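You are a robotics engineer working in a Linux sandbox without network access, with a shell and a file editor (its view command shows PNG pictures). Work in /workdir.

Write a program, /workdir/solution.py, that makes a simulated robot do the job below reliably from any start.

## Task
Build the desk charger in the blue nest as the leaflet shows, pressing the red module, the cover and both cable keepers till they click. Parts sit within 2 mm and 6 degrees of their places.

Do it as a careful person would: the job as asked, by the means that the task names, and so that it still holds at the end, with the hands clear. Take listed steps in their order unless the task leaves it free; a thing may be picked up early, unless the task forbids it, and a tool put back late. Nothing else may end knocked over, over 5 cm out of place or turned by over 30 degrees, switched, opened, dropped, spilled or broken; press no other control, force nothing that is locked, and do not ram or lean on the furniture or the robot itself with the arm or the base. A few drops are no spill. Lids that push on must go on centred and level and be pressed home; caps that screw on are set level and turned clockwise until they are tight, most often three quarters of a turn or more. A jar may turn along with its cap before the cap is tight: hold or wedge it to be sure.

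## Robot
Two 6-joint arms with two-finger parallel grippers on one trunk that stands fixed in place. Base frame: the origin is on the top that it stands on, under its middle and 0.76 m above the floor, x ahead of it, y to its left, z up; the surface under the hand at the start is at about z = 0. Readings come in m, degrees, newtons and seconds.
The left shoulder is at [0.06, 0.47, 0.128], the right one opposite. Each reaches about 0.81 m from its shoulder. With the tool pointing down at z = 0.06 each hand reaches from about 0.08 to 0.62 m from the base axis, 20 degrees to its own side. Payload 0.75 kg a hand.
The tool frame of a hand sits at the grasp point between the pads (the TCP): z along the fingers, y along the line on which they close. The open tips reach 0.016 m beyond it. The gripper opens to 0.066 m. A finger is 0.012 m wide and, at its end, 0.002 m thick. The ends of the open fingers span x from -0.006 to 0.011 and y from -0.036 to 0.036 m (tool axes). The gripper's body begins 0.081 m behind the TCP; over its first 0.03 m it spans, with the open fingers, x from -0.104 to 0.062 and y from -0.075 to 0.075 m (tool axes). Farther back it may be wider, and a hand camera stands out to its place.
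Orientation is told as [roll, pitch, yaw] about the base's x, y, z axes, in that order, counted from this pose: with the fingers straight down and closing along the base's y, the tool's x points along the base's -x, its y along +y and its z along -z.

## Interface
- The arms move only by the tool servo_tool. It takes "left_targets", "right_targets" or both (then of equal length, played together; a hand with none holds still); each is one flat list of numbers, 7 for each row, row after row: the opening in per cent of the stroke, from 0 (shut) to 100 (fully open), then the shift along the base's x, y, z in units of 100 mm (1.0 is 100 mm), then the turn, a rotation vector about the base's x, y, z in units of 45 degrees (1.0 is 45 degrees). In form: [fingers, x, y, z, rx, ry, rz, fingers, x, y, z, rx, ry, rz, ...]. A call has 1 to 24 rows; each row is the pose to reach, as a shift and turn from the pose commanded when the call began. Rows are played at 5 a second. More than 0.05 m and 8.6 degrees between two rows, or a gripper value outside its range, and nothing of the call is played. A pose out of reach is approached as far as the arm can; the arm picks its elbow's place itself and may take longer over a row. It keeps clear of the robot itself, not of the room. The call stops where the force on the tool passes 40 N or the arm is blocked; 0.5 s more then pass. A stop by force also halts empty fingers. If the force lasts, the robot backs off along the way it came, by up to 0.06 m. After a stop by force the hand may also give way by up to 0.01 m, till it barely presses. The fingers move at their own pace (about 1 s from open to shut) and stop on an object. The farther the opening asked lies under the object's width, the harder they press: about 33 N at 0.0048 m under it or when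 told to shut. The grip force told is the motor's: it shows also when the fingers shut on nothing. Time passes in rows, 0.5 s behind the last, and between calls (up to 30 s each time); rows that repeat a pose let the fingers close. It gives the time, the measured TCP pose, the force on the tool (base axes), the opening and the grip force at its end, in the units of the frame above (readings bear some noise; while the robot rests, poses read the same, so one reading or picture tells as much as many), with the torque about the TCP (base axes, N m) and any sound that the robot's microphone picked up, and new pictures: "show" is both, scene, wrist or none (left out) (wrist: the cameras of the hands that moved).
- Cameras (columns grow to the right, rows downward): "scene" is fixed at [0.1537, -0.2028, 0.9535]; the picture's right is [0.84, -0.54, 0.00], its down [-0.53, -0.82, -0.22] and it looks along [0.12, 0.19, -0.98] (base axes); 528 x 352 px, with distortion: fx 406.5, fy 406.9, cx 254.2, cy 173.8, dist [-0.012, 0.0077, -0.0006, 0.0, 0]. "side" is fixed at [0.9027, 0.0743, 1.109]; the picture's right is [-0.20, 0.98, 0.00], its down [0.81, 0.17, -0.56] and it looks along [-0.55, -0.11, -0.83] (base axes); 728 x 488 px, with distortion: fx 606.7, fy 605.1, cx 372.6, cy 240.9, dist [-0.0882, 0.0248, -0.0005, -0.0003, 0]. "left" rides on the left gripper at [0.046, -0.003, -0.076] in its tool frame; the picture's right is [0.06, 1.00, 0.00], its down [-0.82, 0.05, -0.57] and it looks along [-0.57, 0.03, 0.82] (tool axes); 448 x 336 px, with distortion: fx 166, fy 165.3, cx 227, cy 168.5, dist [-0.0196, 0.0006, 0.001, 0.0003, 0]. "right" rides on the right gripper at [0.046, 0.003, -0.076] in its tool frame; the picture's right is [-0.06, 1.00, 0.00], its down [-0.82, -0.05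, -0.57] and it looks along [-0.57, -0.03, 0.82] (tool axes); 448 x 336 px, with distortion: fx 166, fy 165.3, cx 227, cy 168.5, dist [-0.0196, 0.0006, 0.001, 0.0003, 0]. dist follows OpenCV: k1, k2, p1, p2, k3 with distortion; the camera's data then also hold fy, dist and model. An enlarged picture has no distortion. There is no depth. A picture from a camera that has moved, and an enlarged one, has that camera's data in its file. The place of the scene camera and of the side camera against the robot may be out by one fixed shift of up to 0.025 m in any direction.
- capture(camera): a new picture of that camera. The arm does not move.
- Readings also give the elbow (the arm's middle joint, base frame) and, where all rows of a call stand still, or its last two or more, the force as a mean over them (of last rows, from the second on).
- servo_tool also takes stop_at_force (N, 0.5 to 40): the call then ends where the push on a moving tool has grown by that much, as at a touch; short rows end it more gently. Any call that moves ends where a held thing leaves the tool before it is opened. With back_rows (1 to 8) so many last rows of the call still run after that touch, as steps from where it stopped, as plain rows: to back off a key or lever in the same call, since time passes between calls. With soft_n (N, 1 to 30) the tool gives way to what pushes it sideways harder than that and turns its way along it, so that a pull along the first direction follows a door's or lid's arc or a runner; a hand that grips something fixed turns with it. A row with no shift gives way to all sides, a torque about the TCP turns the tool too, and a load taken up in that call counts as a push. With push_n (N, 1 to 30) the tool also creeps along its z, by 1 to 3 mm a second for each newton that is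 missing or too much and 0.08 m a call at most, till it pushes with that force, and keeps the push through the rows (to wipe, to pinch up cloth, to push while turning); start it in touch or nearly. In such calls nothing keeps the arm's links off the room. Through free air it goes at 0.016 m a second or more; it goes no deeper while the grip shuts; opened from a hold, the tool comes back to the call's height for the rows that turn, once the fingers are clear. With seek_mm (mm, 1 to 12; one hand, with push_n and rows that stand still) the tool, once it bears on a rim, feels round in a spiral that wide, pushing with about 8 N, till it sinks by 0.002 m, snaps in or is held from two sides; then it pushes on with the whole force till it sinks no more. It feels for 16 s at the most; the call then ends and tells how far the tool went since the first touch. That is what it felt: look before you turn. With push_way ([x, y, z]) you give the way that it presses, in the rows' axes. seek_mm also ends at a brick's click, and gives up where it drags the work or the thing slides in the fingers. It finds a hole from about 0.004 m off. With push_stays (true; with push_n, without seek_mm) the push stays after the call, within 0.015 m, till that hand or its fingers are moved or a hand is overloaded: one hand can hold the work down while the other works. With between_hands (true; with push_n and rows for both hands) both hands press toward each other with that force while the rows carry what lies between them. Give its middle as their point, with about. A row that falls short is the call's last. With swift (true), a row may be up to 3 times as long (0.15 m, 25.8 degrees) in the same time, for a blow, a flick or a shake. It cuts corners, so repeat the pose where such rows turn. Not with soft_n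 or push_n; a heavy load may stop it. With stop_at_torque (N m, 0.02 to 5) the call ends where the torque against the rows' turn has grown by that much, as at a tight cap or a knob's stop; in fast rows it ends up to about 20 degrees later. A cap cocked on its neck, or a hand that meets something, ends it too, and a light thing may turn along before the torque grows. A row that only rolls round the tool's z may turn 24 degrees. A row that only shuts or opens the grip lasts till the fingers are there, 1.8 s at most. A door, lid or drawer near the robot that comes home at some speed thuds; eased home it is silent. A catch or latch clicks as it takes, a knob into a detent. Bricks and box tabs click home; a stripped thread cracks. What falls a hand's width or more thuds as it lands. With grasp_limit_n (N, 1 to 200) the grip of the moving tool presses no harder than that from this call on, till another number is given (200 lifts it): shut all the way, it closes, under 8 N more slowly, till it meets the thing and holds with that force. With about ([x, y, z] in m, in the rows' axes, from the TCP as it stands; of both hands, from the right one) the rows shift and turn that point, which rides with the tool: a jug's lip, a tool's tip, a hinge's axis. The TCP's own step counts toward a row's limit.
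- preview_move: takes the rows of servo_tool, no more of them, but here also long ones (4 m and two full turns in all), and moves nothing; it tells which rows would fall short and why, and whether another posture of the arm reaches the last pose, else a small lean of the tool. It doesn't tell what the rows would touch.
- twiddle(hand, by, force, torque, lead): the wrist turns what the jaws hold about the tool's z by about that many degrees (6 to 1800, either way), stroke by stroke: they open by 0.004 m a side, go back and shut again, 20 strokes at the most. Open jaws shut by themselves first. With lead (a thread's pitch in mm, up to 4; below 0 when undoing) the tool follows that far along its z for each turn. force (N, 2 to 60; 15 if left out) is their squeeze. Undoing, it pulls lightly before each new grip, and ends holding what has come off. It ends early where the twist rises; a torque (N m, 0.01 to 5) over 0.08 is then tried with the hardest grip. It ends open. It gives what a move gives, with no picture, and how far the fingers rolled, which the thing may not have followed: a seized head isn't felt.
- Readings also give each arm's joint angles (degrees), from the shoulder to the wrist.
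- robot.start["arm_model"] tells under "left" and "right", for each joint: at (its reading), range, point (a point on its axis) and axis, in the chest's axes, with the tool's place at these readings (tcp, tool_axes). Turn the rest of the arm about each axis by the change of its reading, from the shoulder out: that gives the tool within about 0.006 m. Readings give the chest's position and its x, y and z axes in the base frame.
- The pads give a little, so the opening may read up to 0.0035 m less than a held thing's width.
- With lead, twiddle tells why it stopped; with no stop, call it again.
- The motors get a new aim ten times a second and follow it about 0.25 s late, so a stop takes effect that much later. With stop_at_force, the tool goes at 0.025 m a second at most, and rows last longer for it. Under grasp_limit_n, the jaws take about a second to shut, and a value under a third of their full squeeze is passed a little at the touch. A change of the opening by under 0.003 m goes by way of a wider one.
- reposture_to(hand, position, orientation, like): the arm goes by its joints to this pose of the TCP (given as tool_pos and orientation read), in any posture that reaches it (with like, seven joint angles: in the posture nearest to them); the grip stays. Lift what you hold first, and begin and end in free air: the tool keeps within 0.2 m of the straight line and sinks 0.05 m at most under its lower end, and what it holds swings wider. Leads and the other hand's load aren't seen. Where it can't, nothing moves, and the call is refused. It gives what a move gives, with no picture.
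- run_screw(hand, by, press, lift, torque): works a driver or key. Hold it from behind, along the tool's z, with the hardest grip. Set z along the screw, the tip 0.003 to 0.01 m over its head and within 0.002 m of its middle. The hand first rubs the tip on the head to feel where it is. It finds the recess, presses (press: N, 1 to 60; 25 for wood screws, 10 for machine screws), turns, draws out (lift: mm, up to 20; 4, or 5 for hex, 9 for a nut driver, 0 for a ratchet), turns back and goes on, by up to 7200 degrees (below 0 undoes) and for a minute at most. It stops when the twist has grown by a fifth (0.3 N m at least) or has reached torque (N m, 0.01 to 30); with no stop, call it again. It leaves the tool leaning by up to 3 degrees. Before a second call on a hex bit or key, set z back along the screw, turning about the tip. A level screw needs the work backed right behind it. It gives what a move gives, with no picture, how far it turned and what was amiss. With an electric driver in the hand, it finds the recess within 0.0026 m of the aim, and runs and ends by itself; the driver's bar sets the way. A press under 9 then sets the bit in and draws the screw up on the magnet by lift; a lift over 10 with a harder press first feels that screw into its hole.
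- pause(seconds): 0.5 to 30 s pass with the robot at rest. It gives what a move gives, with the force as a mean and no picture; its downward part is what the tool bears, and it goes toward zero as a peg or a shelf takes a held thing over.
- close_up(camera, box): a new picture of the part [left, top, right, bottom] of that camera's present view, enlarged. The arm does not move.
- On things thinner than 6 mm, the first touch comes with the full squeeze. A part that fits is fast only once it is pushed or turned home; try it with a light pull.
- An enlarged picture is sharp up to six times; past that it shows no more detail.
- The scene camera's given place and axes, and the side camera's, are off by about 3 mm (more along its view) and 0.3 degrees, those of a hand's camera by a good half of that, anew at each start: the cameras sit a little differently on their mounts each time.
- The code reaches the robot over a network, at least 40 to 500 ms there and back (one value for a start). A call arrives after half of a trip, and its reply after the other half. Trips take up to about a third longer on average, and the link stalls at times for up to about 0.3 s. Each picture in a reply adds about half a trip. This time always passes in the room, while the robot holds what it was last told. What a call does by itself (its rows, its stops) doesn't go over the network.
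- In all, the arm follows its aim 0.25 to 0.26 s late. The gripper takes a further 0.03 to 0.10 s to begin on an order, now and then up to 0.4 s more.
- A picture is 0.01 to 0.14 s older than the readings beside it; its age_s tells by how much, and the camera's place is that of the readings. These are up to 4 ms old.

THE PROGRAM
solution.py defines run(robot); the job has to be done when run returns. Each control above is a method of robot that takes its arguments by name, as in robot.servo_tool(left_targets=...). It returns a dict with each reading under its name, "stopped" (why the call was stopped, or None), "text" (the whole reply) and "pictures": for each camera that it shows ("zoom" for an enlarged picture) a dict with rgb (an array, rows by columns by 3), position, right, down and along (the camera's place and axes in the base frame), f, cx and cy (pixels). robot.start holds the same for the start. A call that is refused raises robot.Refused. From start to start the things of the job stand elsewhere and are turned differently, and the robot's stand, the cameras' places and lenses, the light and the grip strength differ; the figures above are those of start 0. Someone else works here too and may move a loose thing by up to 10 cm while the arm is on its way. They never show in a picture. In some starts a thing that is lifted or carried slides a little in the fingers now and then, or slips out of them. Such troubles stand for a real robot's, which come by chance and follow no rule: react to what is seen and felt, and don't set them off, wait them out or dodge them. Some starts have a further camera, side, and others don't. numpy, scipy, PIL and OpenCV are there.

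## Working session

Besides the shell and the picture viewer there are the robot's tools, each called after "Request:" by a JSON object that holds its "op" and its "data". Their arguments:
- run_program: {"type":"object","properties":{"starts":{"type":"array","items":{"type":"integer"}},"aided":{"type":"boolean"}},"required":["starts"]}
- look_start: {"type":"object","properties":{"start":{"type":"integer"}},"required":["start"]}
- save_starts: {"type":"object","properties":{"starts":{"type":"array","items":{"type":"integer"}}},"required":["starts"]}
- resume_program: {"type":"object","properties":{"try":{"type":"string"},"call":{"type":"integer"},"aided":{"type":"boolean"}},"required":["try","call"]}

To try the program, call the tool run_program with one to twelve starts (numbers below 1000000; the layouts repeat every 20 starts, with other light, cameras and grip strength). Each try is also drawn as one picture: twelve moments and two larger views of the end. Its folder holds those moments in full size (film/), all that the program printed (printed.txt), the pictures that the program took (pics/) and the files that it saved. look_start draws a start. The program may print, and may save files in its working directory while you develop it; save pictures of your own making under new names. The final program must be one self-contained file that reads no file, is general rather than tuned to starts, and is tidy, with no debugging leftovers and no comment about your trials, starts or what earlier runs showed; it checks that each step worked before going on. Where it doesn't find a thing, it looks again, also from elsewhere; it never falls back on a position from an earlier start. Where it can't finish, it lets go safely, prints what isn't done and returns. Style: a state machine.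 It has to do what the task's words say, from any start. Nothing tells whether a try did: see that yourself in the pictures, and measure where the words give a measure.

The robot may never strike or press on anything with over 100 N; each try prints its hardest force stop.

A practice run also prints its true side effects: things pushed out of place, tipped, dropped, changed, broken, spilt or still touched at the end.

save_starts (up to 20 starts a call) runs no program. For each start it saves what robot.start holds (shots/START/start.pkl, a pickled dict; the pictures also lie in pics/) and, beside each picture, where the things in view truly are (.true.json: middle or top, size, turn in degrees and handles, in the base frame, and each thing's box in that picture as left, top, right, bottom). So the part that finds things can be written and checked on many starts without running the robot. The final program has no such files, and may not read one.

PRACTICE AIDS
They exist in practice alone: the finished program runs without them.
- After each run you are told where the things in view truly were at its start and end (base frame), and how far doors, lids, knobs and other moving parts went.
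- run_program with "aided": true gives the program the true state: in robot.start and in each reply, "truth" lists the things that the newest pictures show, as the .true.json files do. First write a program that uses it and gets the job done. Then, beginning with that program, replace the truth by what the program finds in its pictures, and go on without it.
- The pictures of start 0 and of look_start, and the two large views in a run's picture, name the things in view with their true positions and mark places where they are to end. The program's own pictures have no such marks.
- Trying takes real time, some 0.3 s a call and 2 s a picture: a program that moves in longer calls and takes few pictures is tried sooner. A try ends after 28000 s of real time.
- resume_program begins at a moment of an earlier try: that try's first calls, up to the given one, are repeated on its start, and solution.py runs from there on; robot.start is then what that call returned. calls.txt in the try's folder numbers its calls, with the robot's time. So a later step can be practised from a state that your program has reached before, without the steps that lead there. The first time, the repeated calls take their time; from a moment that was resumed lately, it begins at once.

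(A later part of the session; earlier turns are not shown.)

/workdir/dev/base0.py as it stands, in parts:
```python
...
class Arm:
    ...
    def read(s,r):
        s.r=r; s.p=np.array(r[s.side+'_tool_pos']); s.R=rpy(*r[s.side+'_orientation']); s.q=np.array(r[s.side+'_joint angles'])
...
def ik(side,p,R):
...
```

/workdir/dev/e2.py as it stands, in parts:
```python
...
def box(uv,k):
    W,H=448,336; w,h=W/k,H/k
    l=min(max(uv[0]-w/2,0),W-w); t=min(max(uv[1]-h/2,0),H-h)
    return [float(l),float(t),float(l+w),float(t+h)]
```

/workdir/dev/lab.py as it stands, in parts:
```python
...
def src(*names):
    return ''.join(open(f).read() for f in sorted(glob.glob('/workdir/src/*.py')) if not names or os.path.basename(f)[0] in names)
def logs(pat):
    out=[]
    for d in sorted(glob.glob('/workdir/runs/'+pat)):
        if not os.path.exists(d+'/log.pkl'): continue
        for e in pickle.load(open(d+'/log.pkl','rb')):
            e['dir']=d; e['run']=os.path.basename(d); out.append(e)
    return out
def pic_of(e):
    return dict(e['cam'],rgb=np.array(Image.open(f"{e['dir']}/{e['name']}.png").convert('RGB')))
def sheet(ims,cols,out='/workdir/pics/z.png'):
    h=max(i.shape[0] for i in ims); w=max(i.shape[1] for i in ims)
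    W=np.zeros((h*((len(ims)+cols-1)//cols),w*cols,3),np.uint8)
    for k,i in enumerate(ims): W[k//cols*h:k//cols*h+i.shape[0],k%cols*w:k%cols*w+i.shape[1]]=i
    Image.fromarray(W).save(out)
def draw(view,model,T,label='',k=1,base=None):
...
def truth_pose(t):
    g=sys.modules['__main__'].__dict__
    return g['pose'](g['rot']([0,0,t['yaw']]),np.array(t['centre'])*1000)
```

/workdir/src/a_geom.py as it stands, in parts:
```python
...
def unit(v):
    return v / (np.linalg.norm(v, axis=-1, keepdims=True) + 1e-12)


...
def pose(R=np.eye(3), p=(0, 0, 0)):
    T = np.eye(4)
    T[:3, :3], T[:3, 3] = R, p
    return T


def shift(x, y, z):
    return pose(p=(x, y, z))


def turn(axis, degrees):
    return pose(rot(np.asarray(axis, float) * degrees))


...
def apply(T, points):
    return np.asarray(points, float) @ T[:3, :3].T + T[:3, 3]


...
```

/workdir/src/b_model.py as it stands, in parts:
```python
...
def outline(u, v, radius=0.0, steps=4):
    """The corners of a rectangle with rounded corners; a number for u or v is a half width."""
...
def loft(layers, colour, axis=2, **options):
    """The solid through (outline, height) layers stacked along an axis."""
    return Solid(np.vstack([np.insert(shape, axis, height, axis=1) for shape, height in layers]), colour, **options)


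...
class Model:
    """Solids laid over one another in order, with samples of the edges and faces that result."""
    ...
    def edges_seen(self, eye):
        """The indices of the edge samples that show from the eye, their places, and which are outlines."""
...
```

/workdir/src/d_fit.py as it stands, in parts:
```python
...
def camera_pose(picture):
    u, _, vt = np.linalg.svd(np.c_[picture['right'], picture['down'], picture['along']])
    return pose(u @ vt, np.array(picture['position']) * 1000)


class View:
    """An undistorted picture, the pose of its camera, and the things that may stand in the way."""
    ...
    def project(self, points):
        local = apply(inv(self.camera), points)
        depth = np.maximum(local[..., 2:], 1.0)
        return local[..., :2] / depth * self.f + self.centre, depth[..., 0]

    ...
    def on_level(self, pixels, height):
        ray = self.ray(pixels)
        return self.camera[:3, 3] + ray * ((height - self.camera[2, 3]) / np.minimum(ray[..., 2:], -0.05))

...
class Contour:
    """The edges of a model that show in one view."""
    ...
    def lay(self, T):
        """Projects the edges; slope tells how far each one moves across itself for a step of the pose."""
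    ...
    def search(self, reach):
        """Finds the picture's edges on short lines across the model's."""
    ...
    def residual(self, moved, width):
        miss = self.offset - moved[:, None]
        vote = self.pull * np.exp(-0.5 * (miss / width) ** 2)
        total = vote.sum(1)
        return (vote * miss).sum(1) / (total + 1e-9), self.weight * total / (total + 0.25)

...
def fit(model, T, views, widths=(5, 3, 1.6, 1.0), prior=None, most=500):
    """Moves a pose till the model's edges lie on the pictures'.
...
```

View /workdir/pics/z.png

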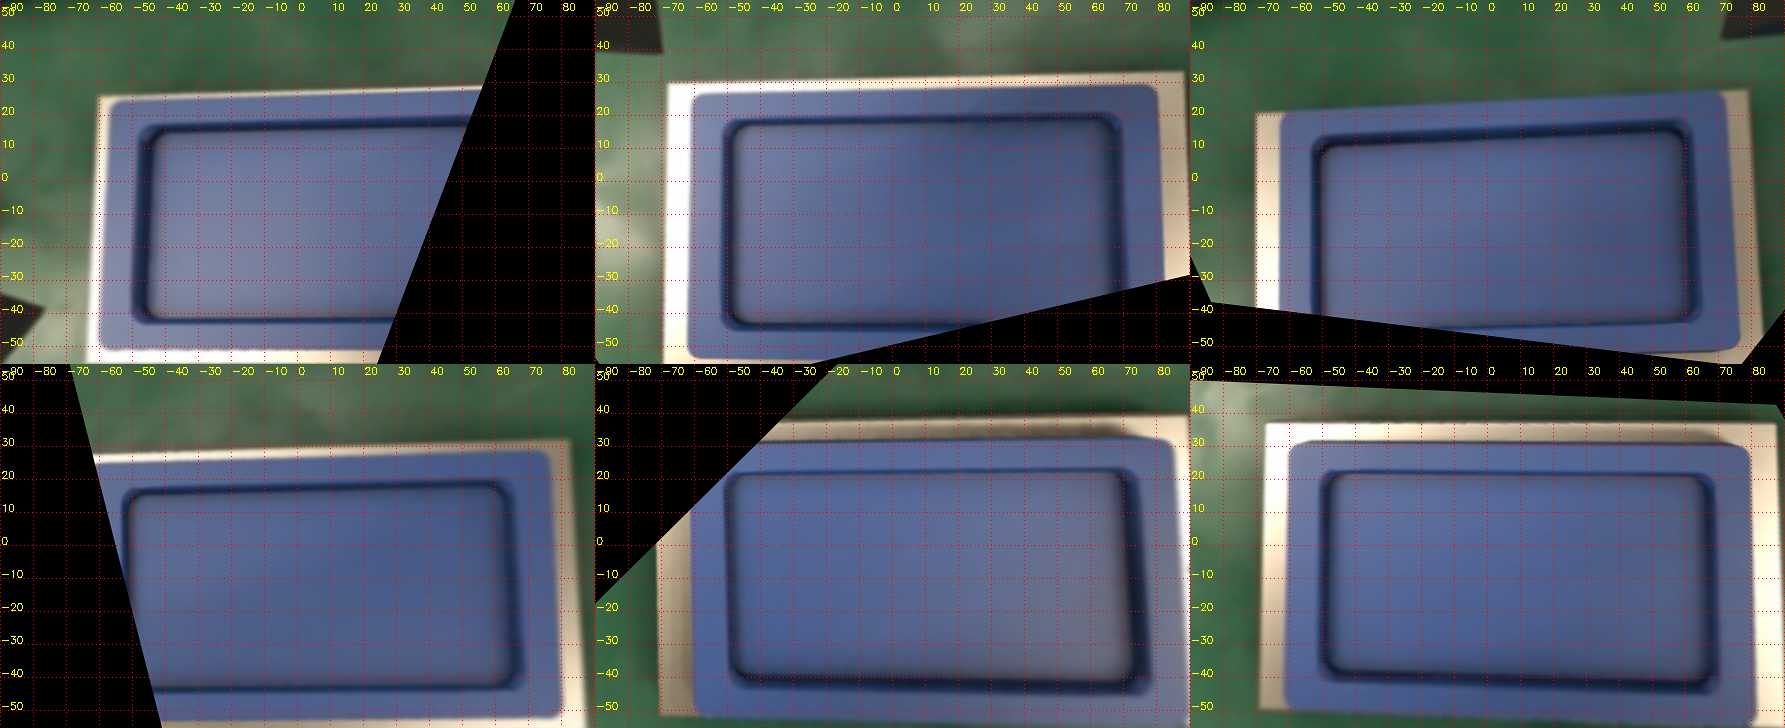

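```bash
cd /workdir; cat >> src/d_fit.py <<'E'


class Matcher:
    """Slides a model's edges over a shrunken picture."""

    BINS = 12

    def __init__(self, view, zoom, slack=1.0):
        self.view, self.zoom = view, min(zoom, 1.0)
        small = cv2.resize(view.rgb, None, fx=self.zoom, fy=self.zoom, interpolation=cv2.INTER_AREA)
        small = cv2.GaussianBlur(small, (0, 0), 0.6)
        dx, dy = cv2.Scharr(small, cv2.CV_32F, 1, 0, scale=1 / 32), cv2.Scharr(small, cv2.CV_32F, 0, 1, scale=1 / 32)
        xx, xy, yy = (dx * dx).sum(2), (dx * dy).sum(2), (dy * dy).sum(2)
        size = np.sqrt(xx + yy)
        size *= size > 0.6 * cv2.dilate(size, np.ones((3, 3)))
        strength, heading = size ** 2 / (size ** 2 + 6.0 ** 2), np.arctan2(2 * xy, xx - yy)
        self.pad = max(small.shape[:2]) // 2
        self.maps = []
        for k in range(self.BINS):
            match = strength * (0.5 + 0.5 * np.cos(heading - 2 * np.pi * k / self.BINS)) ** 8
            match = cv2.GaussianBlur(cv2.dilate(match, np.ones((3, 3))), (0, 0), 0.8 * slack)
            match -= 0.6 * cv2.blur(match, (15, 15))
            self.maps.append(cv2.copyMakeBorder(match, *[self.pad] * 4, cv2.BORDER_CONSTANT, value=0.1))

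    def scores(self, model, T, reach):
        """The score for each shift of up to reach pixels, and the first shift of that table."""
        view = self.view
        index, points, _, _ = model.edges_seen(apply(inv(T), view.camera[:3, 3]))
        world = apply(T, points)
        pixels = view.project(world)[0]
        along = view.project(world + model.along[index] @ T[:3, :3].T * model.length[index, None])[0] - pixels
        run = np.cumsum(np.linalg.norm(along, axis=1))
        pick = np.searchsorted(run, (np.arange(90) + 0.5) / 90 * run[-1])
        bins = np.round((np.arctan2(along[pick, 1], along[pick, 0]) / np.pi + 0.5) * self.BINS).astype(int) % self.BINS
        spots = np.round((pixels[pick] + 0.5) * self.zoom - 0.5).astype(int) + self.pad
        reach = int(reach * self.zoom)
        first = np.maximum(-reach, -spots.min(0))
        count = np.minimum(reach + 1, np.array(self.maps[0].shape[::-1]) - spots.max(0)) - first
        if (count < 1).any():
            return np.zeros((1, 1)), np.zeros(2)
        total = np.zeros(count[::-1], np.float32)
        for k, (u, v) in zip(bins, spots + first):
            total += self.maps[k][v:v + count[1], u:u + count[0]]
        return total / len(pick), first

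    def best(self, model, T, reach):
        """The best score, and the pose moved there on its level."""
        table, first = self.scores(model, T, reach)
        v, u = np.unravel_index(table.argmax(), table.shape)
        middle = apply(T, model.middle)
        moved = self.view.on_level(self.view.project(middle)[0] + (first + (u, v)) / self.zoom, middle[2])
        return float(table[v, u]), shift(*(moved - middle)) @ T
E
cat > dev/cad.py <<'E'
PAR={}; MK={}
def cad(name,spacing,cell,**P):
    def deco(f):
        PAR[name]=P; MK[name]=(f,spacing,cell); return f
    return deco
class NS:
    def __init__(s,d): s.__dict__.update(d)
def build(name,P=None):
    f,sp,ce=MK[name]; return Model(f(NS(P or PAR[name])),sp,ce)
@cad('nest',2.5,0.7,_bx=80,_by=45,bz=10,x=69.5,y=39.5,r=5,top=21,px=56.6,py=29.6,pr=5,fl=16,ch=1.8,chz=2)
def _(p): return [box(p._bx,p._by,(0,p.bz),'steel',fillet=0.4),box(p.x,p.y,(p.bz,p.top),'navy',p.r,fillet=0.4),
    box(p.px,p.py,(p.fl,p.top-p.chz),None,p.pr),loft([(outline(p.px,p.py,p.pr),p.top-p.chz),(outline(p.px+p.ch,p.py+p.ch,p.pr+p.ch),p.top)],None)]
E
cat > dev/tune.py <<'E'
import sys; sys.path.insert(0,'/workdir/dev')
from lab import *
exec(src('a','b','d'))
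exec(open('/workdir/dev/cad.py').read())
def initial(m,v,Ts,reach=80,keep=6):
    T=Ts[0]; px=v.f*m.size/v.project(apply(T,m.middle))[1]
    M=Matcher(v,90/px)
    c=sorted([M.best(m,T,reach) for T in Ts],key=lambda x:-x[0])[:keep]
    r=[fit(m,T,[v],(9,6,4,2.5,1.6,1.0),prior=(T,np.diag([.01,.01,.02,.1,.1,.02]))) for s,T in c]
    return max(r,key=lambda x:x[1])
def around(T,m,dz=(-6,0,6),dy=(-4,0,4)): return [shift(0,0,z)@T@turn(Z,y) for z in dz for y in dy]
def tune(name,data,rounds=(3,2,1.4,1.0,1.0),damp=1.0):
    """data: list of [view,T]"""
    P=PAR[name]; keys=[k for k in P if k[0]!='_']; f=MK[name][0]
    for w in rounds:
        m=build(name)
        def pts(Q):
            S=f(NS(Q)); o=m.origin; out=np.zeros((len(o),3))
            for s in range(len(S)):
                i=np.flatnonzero(o[:,0]==s); t=o[i,3:4]
                out[i]=S[s].points[o[i,1].astype(int)]*(1-t)+S[s].points[o[i,2].astype(int)]*t
            return out
        p0=pts(P); D=np.stack([(pts({**P,k:P[k]+0.01})-p0)/0.01 for k in keys],-1)
        H=np.eye(len(keys))*damp; g=np.zeros(len(keys)); ss=[]
        for d in data:
            v,T=d; T,s,_=fit(m,T,[v],(w*1.5,w),most=1500); d[1]=T; ss.append(s)
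            c=Contour(v,m,T,1500); c.lay(T); c.search(int(3*w)+2); r,wt=c.residual(np.zeros(len(c.index)),w); wt=wt*min(1,200/len(r))
            A=c.slope; B=np.einsum('ni,nik->nk',A[:,:3]@T[:3,:3],D[c.index])
            AA=np.linalg.inv((A.T*wt)@A+1e-3*np.eye(6)); AB=(A.T*wt)@B
            H+=(B.T*wt)@B-AB.T@AA@AB; g+=B.T@(wt*r)-AB.T@AA@(A.T@(wt*r))
        st=np.linalg.solve(H,g)*1.3
        for k,x in zip(keys,st): P[k]=float(P[k]+x)
    sd=np.sqrt(np.diag(np.linalg.inv(H)))*2
    print(name,'support',np.round(ss,2)); print(','.join(f'{k}={v:.2f}' for k,v in P.items())); print('sd',' '.join(f'{k}:{s:.2f}' for k,s in zip(keys,sd)))
    return build(name)
E
cat > /tmp/t.py <<'E'
exec(open('/workdir/dev/tune.py').read())
t0=time.time(); m=build('nest'); print(time.time()-t0,len(m.point),len(m.skin))
E=[e for e in logs('007*') if e['name'].startswith('assembly')]
data=[]
for e in E:
    p=pic_of(e); v=View(p,camera_pose(p)); T=truth_pose(e['truth']); T[2,3]=0
    T,s,_=initial(m,v,around(T,m)); data.append([v,T])
print(time.time()-t0)
m=tune('nest',data)
sheet([draw(v,m,T) for v,T in data[::3]],4)
pickle.dump([(e,T) for e,(v,T) in zip(E,data)],open('/workdir/dev/nest_poses.pkl','wb'))
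E
export OMP_NUM_THREADS=1 OPENBLAS_NUM_THREADS=1; python3 /tmp/t.py
```

```text
0.5742065906524658 1262 2841
24.82552933692932
nest support [0.95 0.88 0.9  0.9  0.84 0.84 0.77 0.87 0.89 0.9  0.86 0.87 0.95 0.92 0.89 0.94 0.81 0.78 0.85 0.94 0.91 0.94 0.88 0.91 0.94 0.88 0.8  0.84 0.84 0.93 0.89 0.86 0.94
 0.92 0.94 0.93 0.95 0.94 0.95 0.94 0.96 0.94 0.94 0.94 0.95 0.84 0.82 0.93]
_bx=80.00,_by=45.00,bz=12.03,x=68.85,y=39.49,r=4.12,top=20.37,px=56.88,py=29.65,pr=3.77,fl=15.46,ch=1.66,chz=6.75
sd bz:2.00 x:0.08 y:0.05 r:0.33 top:0.14 px:0.08 py:0.06 pr:0.23 fl:0.20 ch:0.06 chz:0.51
```

View /workdir/pics/z.png

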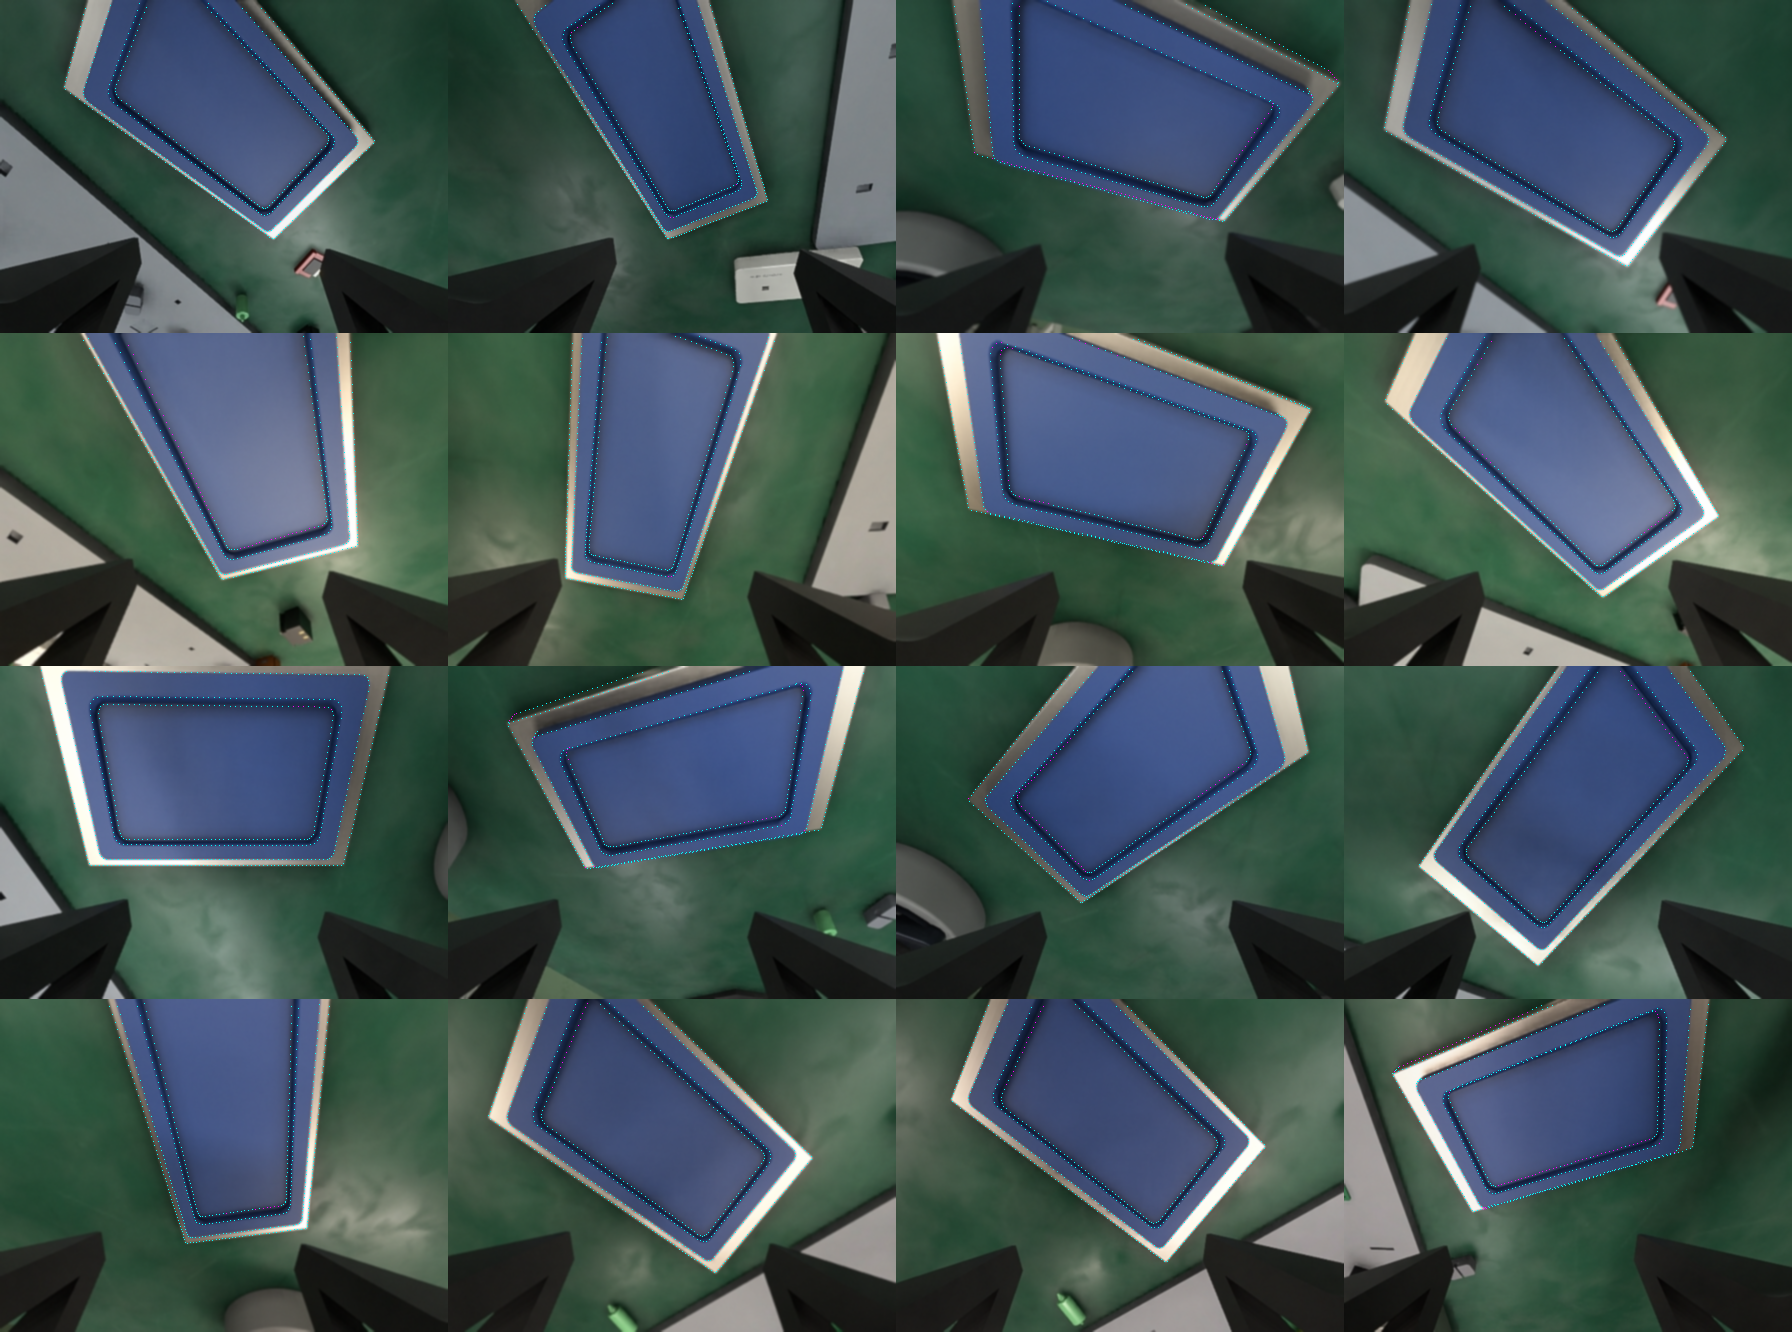

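```bash
cd /workdir; cat > /tmp/t.py <<'E'
exec(open('/workdir/dev/base0.py').read())
exec(open('/workdir/dev/tune.py').read())
D=pickle.load(open('/workdir/dev/nest_poses.pkl','rb'))
def mount(side):
    s=1 if side=='left' else -1
    r=unit(np.array([0.0595*s,0.9982,0])); a=unit(np.array([-0.5745,0.0343*s,0.8178])); r=unit(r-a*(a@r))
    return pose(np.c_[r,np.cross(a,r),a],[46.4,-2.8*s,-75.7])
for e,T in D:
    C=camera_pose(e['cam']); N=truth_pose(e['truth']); N[2,3]=0.6
    M=inv(pose(e['R'],e['p']*1000))@C
    Ct=N@inv(T)@C
    Tr=C@inv(mount(e['side'])); Tt=Ct@inv(mount(e['side']))
    qr=ik(e['side'],Tr[:3,3]/1000,Tr[:3,:3]); qt=ik(e['side'],Tt[:3,3]/1000,Tt[:3,:3]); qc=ik(e['side'],e['cp'],e['cR'])
    k=[0,1,3,4,5,6]
    f=lambda x,n=2:' '.join(f'%{n+4}.{n}f'%v for v in x)
    print(e['run'][9:].ljust(2),e['side'][0],f(qr[k],0),'| true-read',f((qt-qr)[k]),'| cmd-read',f((qc-qr)[k]),'|',f(gap(Tt,Tr),1))
E
python3 /tmp/t.py
```

```text
Traceback (most recent call last):
  File "/tmp/t.py", line 16, in <module>
    print(e['run'][9:].ljust(2),e['side'][0],f(qr[k],0),'| true-read',f((qt-qr)[k]),'| cmd-read',f((qc-qr)[k]),'|',f(gap(Tt,Tr),1))
                                                                         ~~^~~
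TypeError: unsupported operand type(s) for -: 'NoneType' and 'float'
```

```bash
cd /workdir; sed -i 's/^    k=\[0,1,3,4,5,6\]/    k=[0,1,3,4,5,6]\n    if qt is None: print(gap(Tt,Tr),qr); continue/' /tmp/t.py; python3 /tmp/t.py
```

```text
[ 0.244 -3.758  3.639  1.4   -0.825 -2.773] [ 78.419  50.777   0.     27.262  -8.195 107.534 127.401]
0  l   84   43   45  -20   90   90 | true-read   0.17   0.97  -2.30  -0.59   1.70  -3.51 | cmd-read  -0.04   1.36  -1.55   0.10   0.63  -0.41 |   0.3  -1.3   3.4   1.6  -0.4  -2.8
0  l   77   39   54   -1   75   12 | true-read   0.56   0.07  -0.64  -1.62   1.25  -2.59 | cmd-read   0.26   1.20  -1.22  -1.25   0.23   0.30 |  -0.5   1.8   2.5   1.2  -1.9  -3.1
0  l   73   40   45    6   84  -27 | true-read   0.05   0.14  -0.90  -1.03   1.32  -3.17 | cmd-read   3.11   2.99   1.60  -2.18  -1.34   0.91 |   2.3   2.6   2.6   0.7  -1.5  -3.2
0  l   77   49   36    7   96  -76 | true-read  -0.23   0.56  -1.60  -0.91   1.55  -3.30 | cmd-read   0.57  -1.92   3.78  -0.84  -4.52  -0.61 |   5.1   2.0   2.5   0.3  -0.8  -3.1
0  l   75   52   29    9  106 -121 | true-read  -0.18   2.46  -5.26  -0.98   3.29  -3.07 | cmd-read  -0.23  -3.52   7.29  -0.01  -6.33  -1.03 |   5.6   0.1   2.3   0.2  -0.6  -3.1
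0  r   66   30   73   12  100 -149 | true-read   0.24  -0.15  -0.82   0.38  -0.44  -1.75 | cmd-read  -0.51  -1.00   0.40   0.26  -1.64  -0.87 |  -0.8   5.7   3.8   2.0   0.2   1.6
0  r   71   14   94    8   71  -72 | true-read   0.33  -0.48  -0.70   0.07   0.05  -1.47 | cmd-read   0.78  -0.21   0.21  -1.13  -1.17   0.98 |  -1.5   4.0   7.2   1.3  -0.4   1.8
0  r   60    4  109   26   57  -71 | true-read   0.11  -1.26   0.28   0.03  -0.65  -1.67 | cmd-read   0.11   0.00   0.66  -0.65  -1.68   0.36 |   0.0   0.7   7.6   1.7  -1.5   1.3
0  r   69   21   85    1   76   23 | true-read   0.27  -1.05   0.38   0.57  -0.86  -1.82 | cmd-read   0.37   0.51  -1.44  -0.60   0.61   0.30 |  -3.2   2.8   6.3   1.7  -0.0   1.9
0  r   71   14   95   -5   68   65 | true-read   0.44  -0.89   0.08   0.53  -0.62  -1.69 | cmd-read   0.04   0.58  -0.59   0.09   0.05   0.11 |  -4.1   3.6   6.1   1.4  -0.0   2.0
0  r   66   12  102    3   67  106 | true-read   0.44  -1.19   0.44   0.47  -1.15  -1.60 | cmd-read  -0.99   0.14  -0.67   1.26  -0.44  -0.86 |  -3.2   3.9   6.2   2.0  -0.5   1.8
14 l   82   47   42  -12  102  130 | true-read   0.93   2.11  -3.52  -4.71   2.81  -0.35 | cmd-read  -0.69   0.19  -1.09   0.89  -0.30  -0.06 |   6.5  -0.4   2.7   2.0  -4.4  -0.4
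14 l   72   46   42    4   95   66 | true-read   1.06   2.76  -4.63  -4.93   3.20   0.41 | cmd-read  -0.42   1.00  -2.19   0.49   0.91  -0.82 |   7.4  -0.2  -3.1   2.8  -4.3  -0.5
14 l   81   32   68  -13   71   58 | true-read   0.93   1.32  -1.89  -4.62   1.57   0.03 | cmd-read  -0.02   0.98  -1.15  -0.11   0.73  -0.53 |   6.9  -2.5   1.6   1.6  -4.4  -1.2
14 l   77   35   58    4   80  -19 | true-read   1.32   2.29  -3.73  -4.89   2.78   0.65 | cmd-read   0.26  -0.11  -0.14  -1.47  -0.85   0.37 |   4.9  -2.8  -2.6   2.4  -4.4  -0.9
14 l   69   37   58   22   86  -88 | true-read   1.66   1.14  -1.88  -5.19   1.32   1.44 | cmd-read   0.33  -0.89   1.16  -0.66  -2.60  -0.66 |   1.5   0.9  -6.8   2.7  -4.5  -1.2
14 l   74   49   33   12  109 -125 | true-read   1.67   1.95  -3.33  -5.09   2.41   1.13 | cmd-read   0.37  -2.62   4.12  -0.56  -4.24  -0.96 |   1.5   0.6  -4.1   2.5  -4.8  -0.2
14 r   70   19   87   12   80 -115 | true-read   0.31   0.18  -1.05  -0.63   0.91  -0.21 | cmd-read   0.60  -0.73   1.39   0.08  -3.36  -0.46 |   0.3   1.5   3.5  -0.2  -0.5   0.9
14 r   78   23   78   -0   82  -45 | true-read   0.32   0.41  -1.34  -0.89   0.89  -0.26 | cmd-read   0.87  -0.02   0.13  -1.46  -1.52   1.05 |   1.1   2.7   3.6  -0.1  -0.9   0.7
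14 r   79   37   62   -4   95  -22 | true-read   0.38   0.84  -1.98  -1.17   1.33  -0.30 | cmd-read   0.74   0.20  -0.34  -1.28  -0.76   0.89 |   1.5   3.1   3.0  -0.4  -1.0   0.7
14 r   77   14   95   -9   64   48 | true-read  -0.43   0.09  -0.97   0.12   1.07  -1.58 | cmd-read  -0.19   0.09  -0.63  -0.42   0.07   0.75 |   3.3   0.2   4.1  -0.4  -0.1   0.9
14 r   87   17   89  -24   79  105 | true-read  -0.51  -0.55  -0.20   0.34   0.19  -1.66 | cmd-read  -0.28   0.88  -1.45   0.61   0.23  -0.19 |   2.7  -0.8   4.6  -0.1   0.4   0.8
14 r   71   12   96   -1   72  126 | true-read   0.05  -0.70   0.24  -0.44   0.31  -0.61 | cmd-read  -0.86   0.52   0.29   1.69  -1.22  -0.99 |   0.4  -2.4   3.8  -0.0  -0.4   0.8
3  l   77   40   51   -1   89  143 | true-read  -0.77  -0.89   0.73   2.23  -0.29  -0.06 | cmd-read  -0.50  -0.12   0.50   1.57  -1.83  -0.20 |  -0.9   1.2   4.6  -1.0   2.1   0.7
3  l   69   52   36   13   94   87 | true-read  -0.89  -2.27   3.55   2.63  -2.35  -0.72 | cmd-read  -0.38   0.66  -1.73   1.09   0.85  -0.45 |  -0.5   0.9   6.2  -2.1   2.0   0.7
3  l   78   32   71    3   58   -4 | true-read  -0.60  -0.25  -0.52   2.43   0.75   0.13 | cmd-read   0.75  -1.17   0.43  -1.72  -1.05   0.81 |  -1.2  -0.5   5.4  -0.5   2.4   1.2
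3  l   72   35   61   19   74  -59 | true-read  -0.60  -0.74   0.39   2.41   0.10   0.13 | cmd-read   0.08  -0.27   0.35  -0.84  -1.95  -0.24 |  -1.9   0.3   7.6  -1.0   2.2   0.9
3  l   73   46   43   17   88  -70 | true-read  -0.68  -0.92   0.78   2.55  -0.04  -0.05 | cmd-read   0.52  -1.27   1.85  -0.92  -2.98  -0.52 |  -2.1   0.9   7.7  -0.9   2.4   0.6
3  l   80   39   50    0   90 -154 | true-read  -0.58  -1.31   1.45   2.02  -0.58   0.14 | cmd-read  -0.13  -1.81   4.02   0.69  -4.29  -0.79 |  -2.1   2.6   4.8  -0.8   1.9   0.7
3  r   69   14   93   10   85 -145 | true-read  -0.25   0.40  -0.96   0.17   1.43  -5.13 | cmd-read  -0.17  -0.75   0.85   0.51  -2.26  -0.49 |   0.9  -0.4   2.6   0.5   1.2   4.9
3  r   64    5  105   21   66  -85 | true-read  -0.10  -0.79   0.68   0.26  -0.06  -5.01 | cmd-read   0.45  -0.28   1.06  -0.43  -2.18   0.63 |  -1.4  -2.7   2.0   1.6  -0.9   4.5
3  r   78   17   88   -1   79  -38 | true-read   0.00  -0.52   0.45   0.27   0.41  -4.93 | cmd-read   0.79   0.47  -0.59  -1.22  -0.90   1.16 |  -1.6  -3.2   1.8  -0.3   0.7   4.8
3  r   64   23   84    9   83   40 | true-read  -0.19   0.08  -0.59   0.64   1.05  -5.10 | cmd-read  -0.40   0.82  -1.34   0.16   0.49   0.08 |  -1.0  -0.1   3.0   1.0   1.3   4.7
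3  r   89   10   99  -25   77  108 | true-read  -0.14  -0.03  -0.30   0.77   0.70  -5.47 | cmd-read  -0.48   0.72  -0.50   0.37  -0.03  -0.42 |  -1.3  -1.5   0.9  -2.5   1.1   4.3
3  r   72    5  106   -2   70  137 | true-read  -0.14  -0.62   0.50   0.37  -0.23  -5.12 | cmd-read  -1.14   0.73  -0.20   1.41  -1.24  -1.12 |  -0.9  -1.6   1.4   0.3   0.3   4.9
8  l   65   13   94   16   79 -111 | true-read  -0.31   0.00  -0.23  -0.02   1.44  -2.17 | cmd-read   0.19  -0.56   0.14  -0.60  -1.60  -0.03 |   0.2   4.0   1.7   0.4   0.6  -2.1
8  l   65    9  103   17   64  -77 | true-read  -0.33   0.18  -0.39   0.01   1.49  -2.22 | cmd-read   0.84  -0.03   0.81  -0.93  -1.58   1.14 |   0.3   3.2   0.6   0.5   0.3  -2.2
8  l   75   17   89   -0   76  -43 | true-read  -0.20   0.03  -0.16  -0.37   1.22  -2.03 | cmd-read   0.73   0.26  -0.85  -1.11  -0.13   1.26 |   1.8   4.1   0.8   1.1   0.0  -1.9
8  l   67   20   85    2   80   31 | true-read  -0.51   0.51  -0.90  -0.19   2.00  -2.31 | cmd-read  -0.22   0.65  -1.09   0.28   0.21   0.08 |   3.0   4.2   1.0   1.4   0.6  -1.9
8  l   76    9  101  -14   67   79 | true-read  -0.98  -0.12  -0.17   0.36   1.28  -2.97 | cmd-read  -0.11   1.03  -0.52   0.82  -0.33  -0.37 |   4.7   5.8   1.3   1.5   0.5  -1.5
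8  l   66    8  104    2   68  112 | true-read  -0.67  -0.20   0.14   0.11   1.15  -2.60 | cmd-read  -0.87  -0.07  -0.01   1.40  -1.04  -0.99 |   1.7   5.9   0.7   0.9   0.5  -1.9
8  r   69   46   40    8   93   96 | true-read   0.02  -1.17   1.23   0.58  -1.15   3.74 | cmd-read  -0.33   1.63  -3.01   1.32   1.10  -0.66 |  -2.0   1.1   5.3   0.7   0.4  -3.8
8  r   71   51   32    4   97   91 | true-read   0.03  -0.64   0.28   0.62  -0.45   3.80 | cmd-read   0.10   0.50  -1.15   0.80   0.28  -0.62 |  -2.0   1.7   5.1   0.7   0.4  -3.7
8  r   80   35   62  -11   68   39 | true-read   0.13  -0.51  -0.07   0.81   0.26   3.65 | cmd-read   0.52   0.89  -0.57  -0.70  -0.01   0.46 |  -3.8   0.1   4.8   1.2   1.6  -3.5
8  r   73   38   52    8   76  -28 | true-read   0.30  -1.81   2.36  -0.03  -1.48   4.14 | cmd-read   2.47   1.41   1.35  -1.80  -1.50   0.69 |  -3.6  -2.5   5.2   0.7   0.9  -3.9
8  r   70   46   42   21   90  -81 | true-read   0.23  -0.08  -0.94  -0.36   0.98   4.28 | cmd-read   0.12  -0.89   1.91  -0.64  -3.31  -0.89 |  -1.3  -0.4   5.2  -1.4   0.2  -3.4
8  r   76   57   22    9  106 -103 | true-read  -0.09  -1.18   1.28   0.18  -0.54   3.59 | cmd-read   0.31  -3.29   6.60  -0.43  -6.11  -1.13 |  -0.0  -0.8   5.3  -0.1  -0.1  -3.7
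```

```bash
cd /workdir && ls -la . src dev runs shots | head -100 && cat src/a_geom.py
```

```text
.:
total 44
drwxr-xr-x  8 agent agent 4096 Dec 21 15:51 .
drwxr-xr-x 22 root  root  4096 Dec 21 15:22 ..
drwxr-xr-x  2 agent agent 4096 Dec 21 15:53 dev
drwxr-xr-x  2 agent agent 4096 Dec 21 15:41 pics
drwxr-xr-x 11 agent agent 4096 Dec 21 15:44 runs
drwxr-xr-x 22 agent agent 4096 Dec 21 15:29 shots
-rw-r--r--  1 agent agent 8507 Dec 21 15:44 solution.py
drwxr-xr-x  2 agent agent 4096 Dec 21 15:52 src
drwxr-xr-x  3 agent agent 4096 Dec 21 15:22 start0

dev:
total 96
drwxr-xr-x 2 agent agent  4096 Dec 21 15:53 .
drwxr-xr-x 8 agent agent  4096 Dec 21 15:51 ..
-rw-r--r-- 1 agent agent  3939 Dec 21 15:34 base0.py
-rw-r--r-- 1 agent agent   643 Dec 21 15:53 cad.py
-rw-r--r-- 1 agent agent   408 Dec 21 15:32 e1.py
-rw-r--r-- 1 agent agent  4568 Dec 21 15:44 e2.py
-rw-r--r-- 1 agent agent  2418 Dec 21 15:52 lab.py
-rwxr-xr-x 1 agent agent   598 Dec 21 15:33 mont.py
-rw-r--r-- 1 agent agent 57236 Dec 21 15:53 nest_poses.pkl
-rw-r--r-- 1 agent agent  1954 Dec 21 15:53 tune.py

runs:
total 44
drwxr-xr-x 11 agent agent 4096 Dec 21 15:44 .
drwxr-xr-x  8 agent agent 4096 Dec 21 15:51 ..
drwxr-xr-x  3 agent agent 4096 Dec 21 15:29 002_start1
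drwxr-xr-x  4 agent agent 4096 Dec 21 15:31 003_start0
drwxr-xr-x  4 agent agent 4096 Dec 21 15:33 004_start1
drwxr-xr-x  4 agent agent 4096 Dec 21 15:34 005_start1
drwxr-xr-x  4 agent agent 4096 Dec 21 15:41 006_start1
drwxr-xr-x  4 agent agent 4096 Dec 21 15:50 007_start0
drwxr-xr-x  4 agent agent 4096 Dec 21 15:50 007_start14
drwxr-xr-x  4 agent agent 4096 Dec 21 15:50 007_start3
drwxr-xr-x  4 agent agent 4096 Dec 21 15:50 007_start8

shots:
total 88
drwxr-xr-x 22 agent agent 4096 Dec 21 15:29 .
drwxr-xr-x  8 agent agent 4096 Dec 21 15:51 ..
drwxr-xr-x  3 agent agent 4096 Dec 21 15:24 0
drwxr-xr-x  3 agent agent 4096 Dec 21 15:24 1
drwxr-xr-x  3 agent agent 4096 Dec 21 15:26 10
drwxr-xr-x  3 agent agent 4096 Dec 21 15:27 11
drwxr-xr-x  3 agent agent 4096 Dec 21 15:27 12
drwxr-xr-x  3 agent agent 4096 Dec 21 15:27 13
drwxr-xr-x  3 agent agent 4096 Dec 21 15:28 14
drwxr-xr-x  3 agent agent 4096 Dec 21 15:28 15
drwxr-xr-x  3 agent agent 4096 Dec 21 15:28 16
drwxr-xr-x  3 agent agent 4096 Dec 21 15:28 17
drwxr-xr-x  3 agent agent 4096 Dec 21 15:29 18
drwxr-xr-x  3 agent agent 4096 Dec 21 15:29 19
drwxr-xr-x  3 agent agent 4096 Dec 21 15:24 2
drwxr-xr-x  3 agent agent 4096 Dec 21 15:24 3
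drwxr-xr-x  3 agent agent 4096 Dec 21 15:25 4
drwxr-xr-x  3 agent agent 4096 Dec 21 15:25 5
drwxr-xr-x  3 agent agent 4096 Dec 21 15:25 6
drwxr-xr-x  3 agent agent 4096 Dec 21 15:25 7
drwxr-xr-x  3 agent agent 4096 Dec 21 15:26 8
drwxr-xr-x  3 agent agent 4096 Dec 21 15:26 9

src:
total 36
drwxr-xr-x 2 agent agent 4096 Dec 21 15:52 .
drwxr-xr-x 8 agent agent 4096 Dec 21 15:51 ..
-rw-r--r-- 1 agent agent 1824 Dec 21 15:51 a_geom.py
-rw-r--r-- 1 agent agent 9854 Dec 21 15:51 b_model.py
-rw-r--r-- 1 agent agent 9470 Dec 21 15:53 d_fit.py
"""Builds the desk charger in the blue nest.

Lengths are in mm and angles in degrees unless said otherwise; a pose is a 4x4 matrix.
"""
import itertools

import cv2
import numpy as np
from scipy.spatial import ConvexHull
from scipy.spatial.transform import Rotation

cv2.setNumThreads(1)

# ---------------------------------------------------------------- poses

X, Y, Z = np.eye(3)
DOWN = np.diag([-1.0, 1.0, -1.0])


def unit(v):
    return v / (np.linalg.norm(v, axis=-1, keepdims=True) + 1e-12)


def rot(vector):
    return Rotation.from_rotvec(vector, degrees=True).as_matrix()


def rotvec(R):
    return Rotation.from_matrix(R).as_rotvec(degrees=True)


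def angle(R):
    return float(np.degrees(np.arccos(np.clip((np.trace(R[:3, :3]) - 1) / 2, -1, 1))))


def pose(R=np.eye(3), p=(0, 0, 0)):
    T = np.eye(4)
    T[:3, :3], T[:3, 3] = R, p
    return T


def shift(x, y, z):
    return pose(p=(x, y, z))


def turn(axis, degrees):
    return pose(rot(np.asarray(axis, float) * degrees))


def inv(T):
    return pose(T[:3, :3].T, -T[:3, :3].T @ T[:3, 3])


def apply(T, points):
    return np.asarray(points, float) @ T[:3, :3].T + T[:3, 3]


def nudged(T, step):
    """T shifted by step[:3] and turned about its origin by step[3:], in the outer frame's axes."""
    return pose(rot(step[3:]) @ T[:3, :3], T[:3, 3] + step[:3])


def gap(A, B):
    """The step that nudges B onto A."""
    return np.r_[A[:3, 3] - B[:3, 3], rotvec(A[:3, :3] @ B[:3, :3].T)]


def aligning(a, b):
    """The least rotation that takes direction a to direction b."""
    axis = np.cross(a, b)
    return rot(unit(axis) * np.degrees(np.arctan2(np.linalg.norm(axis), a @ b)))


def yaw_of(T):
    return float(np.degrees(np.arctan2(T[1, 0], T[0, 0])))


def tilt_of(T):
    return float(np.degrees(np.arccos(np.clip(T[2, 2], -1, 1))))
```

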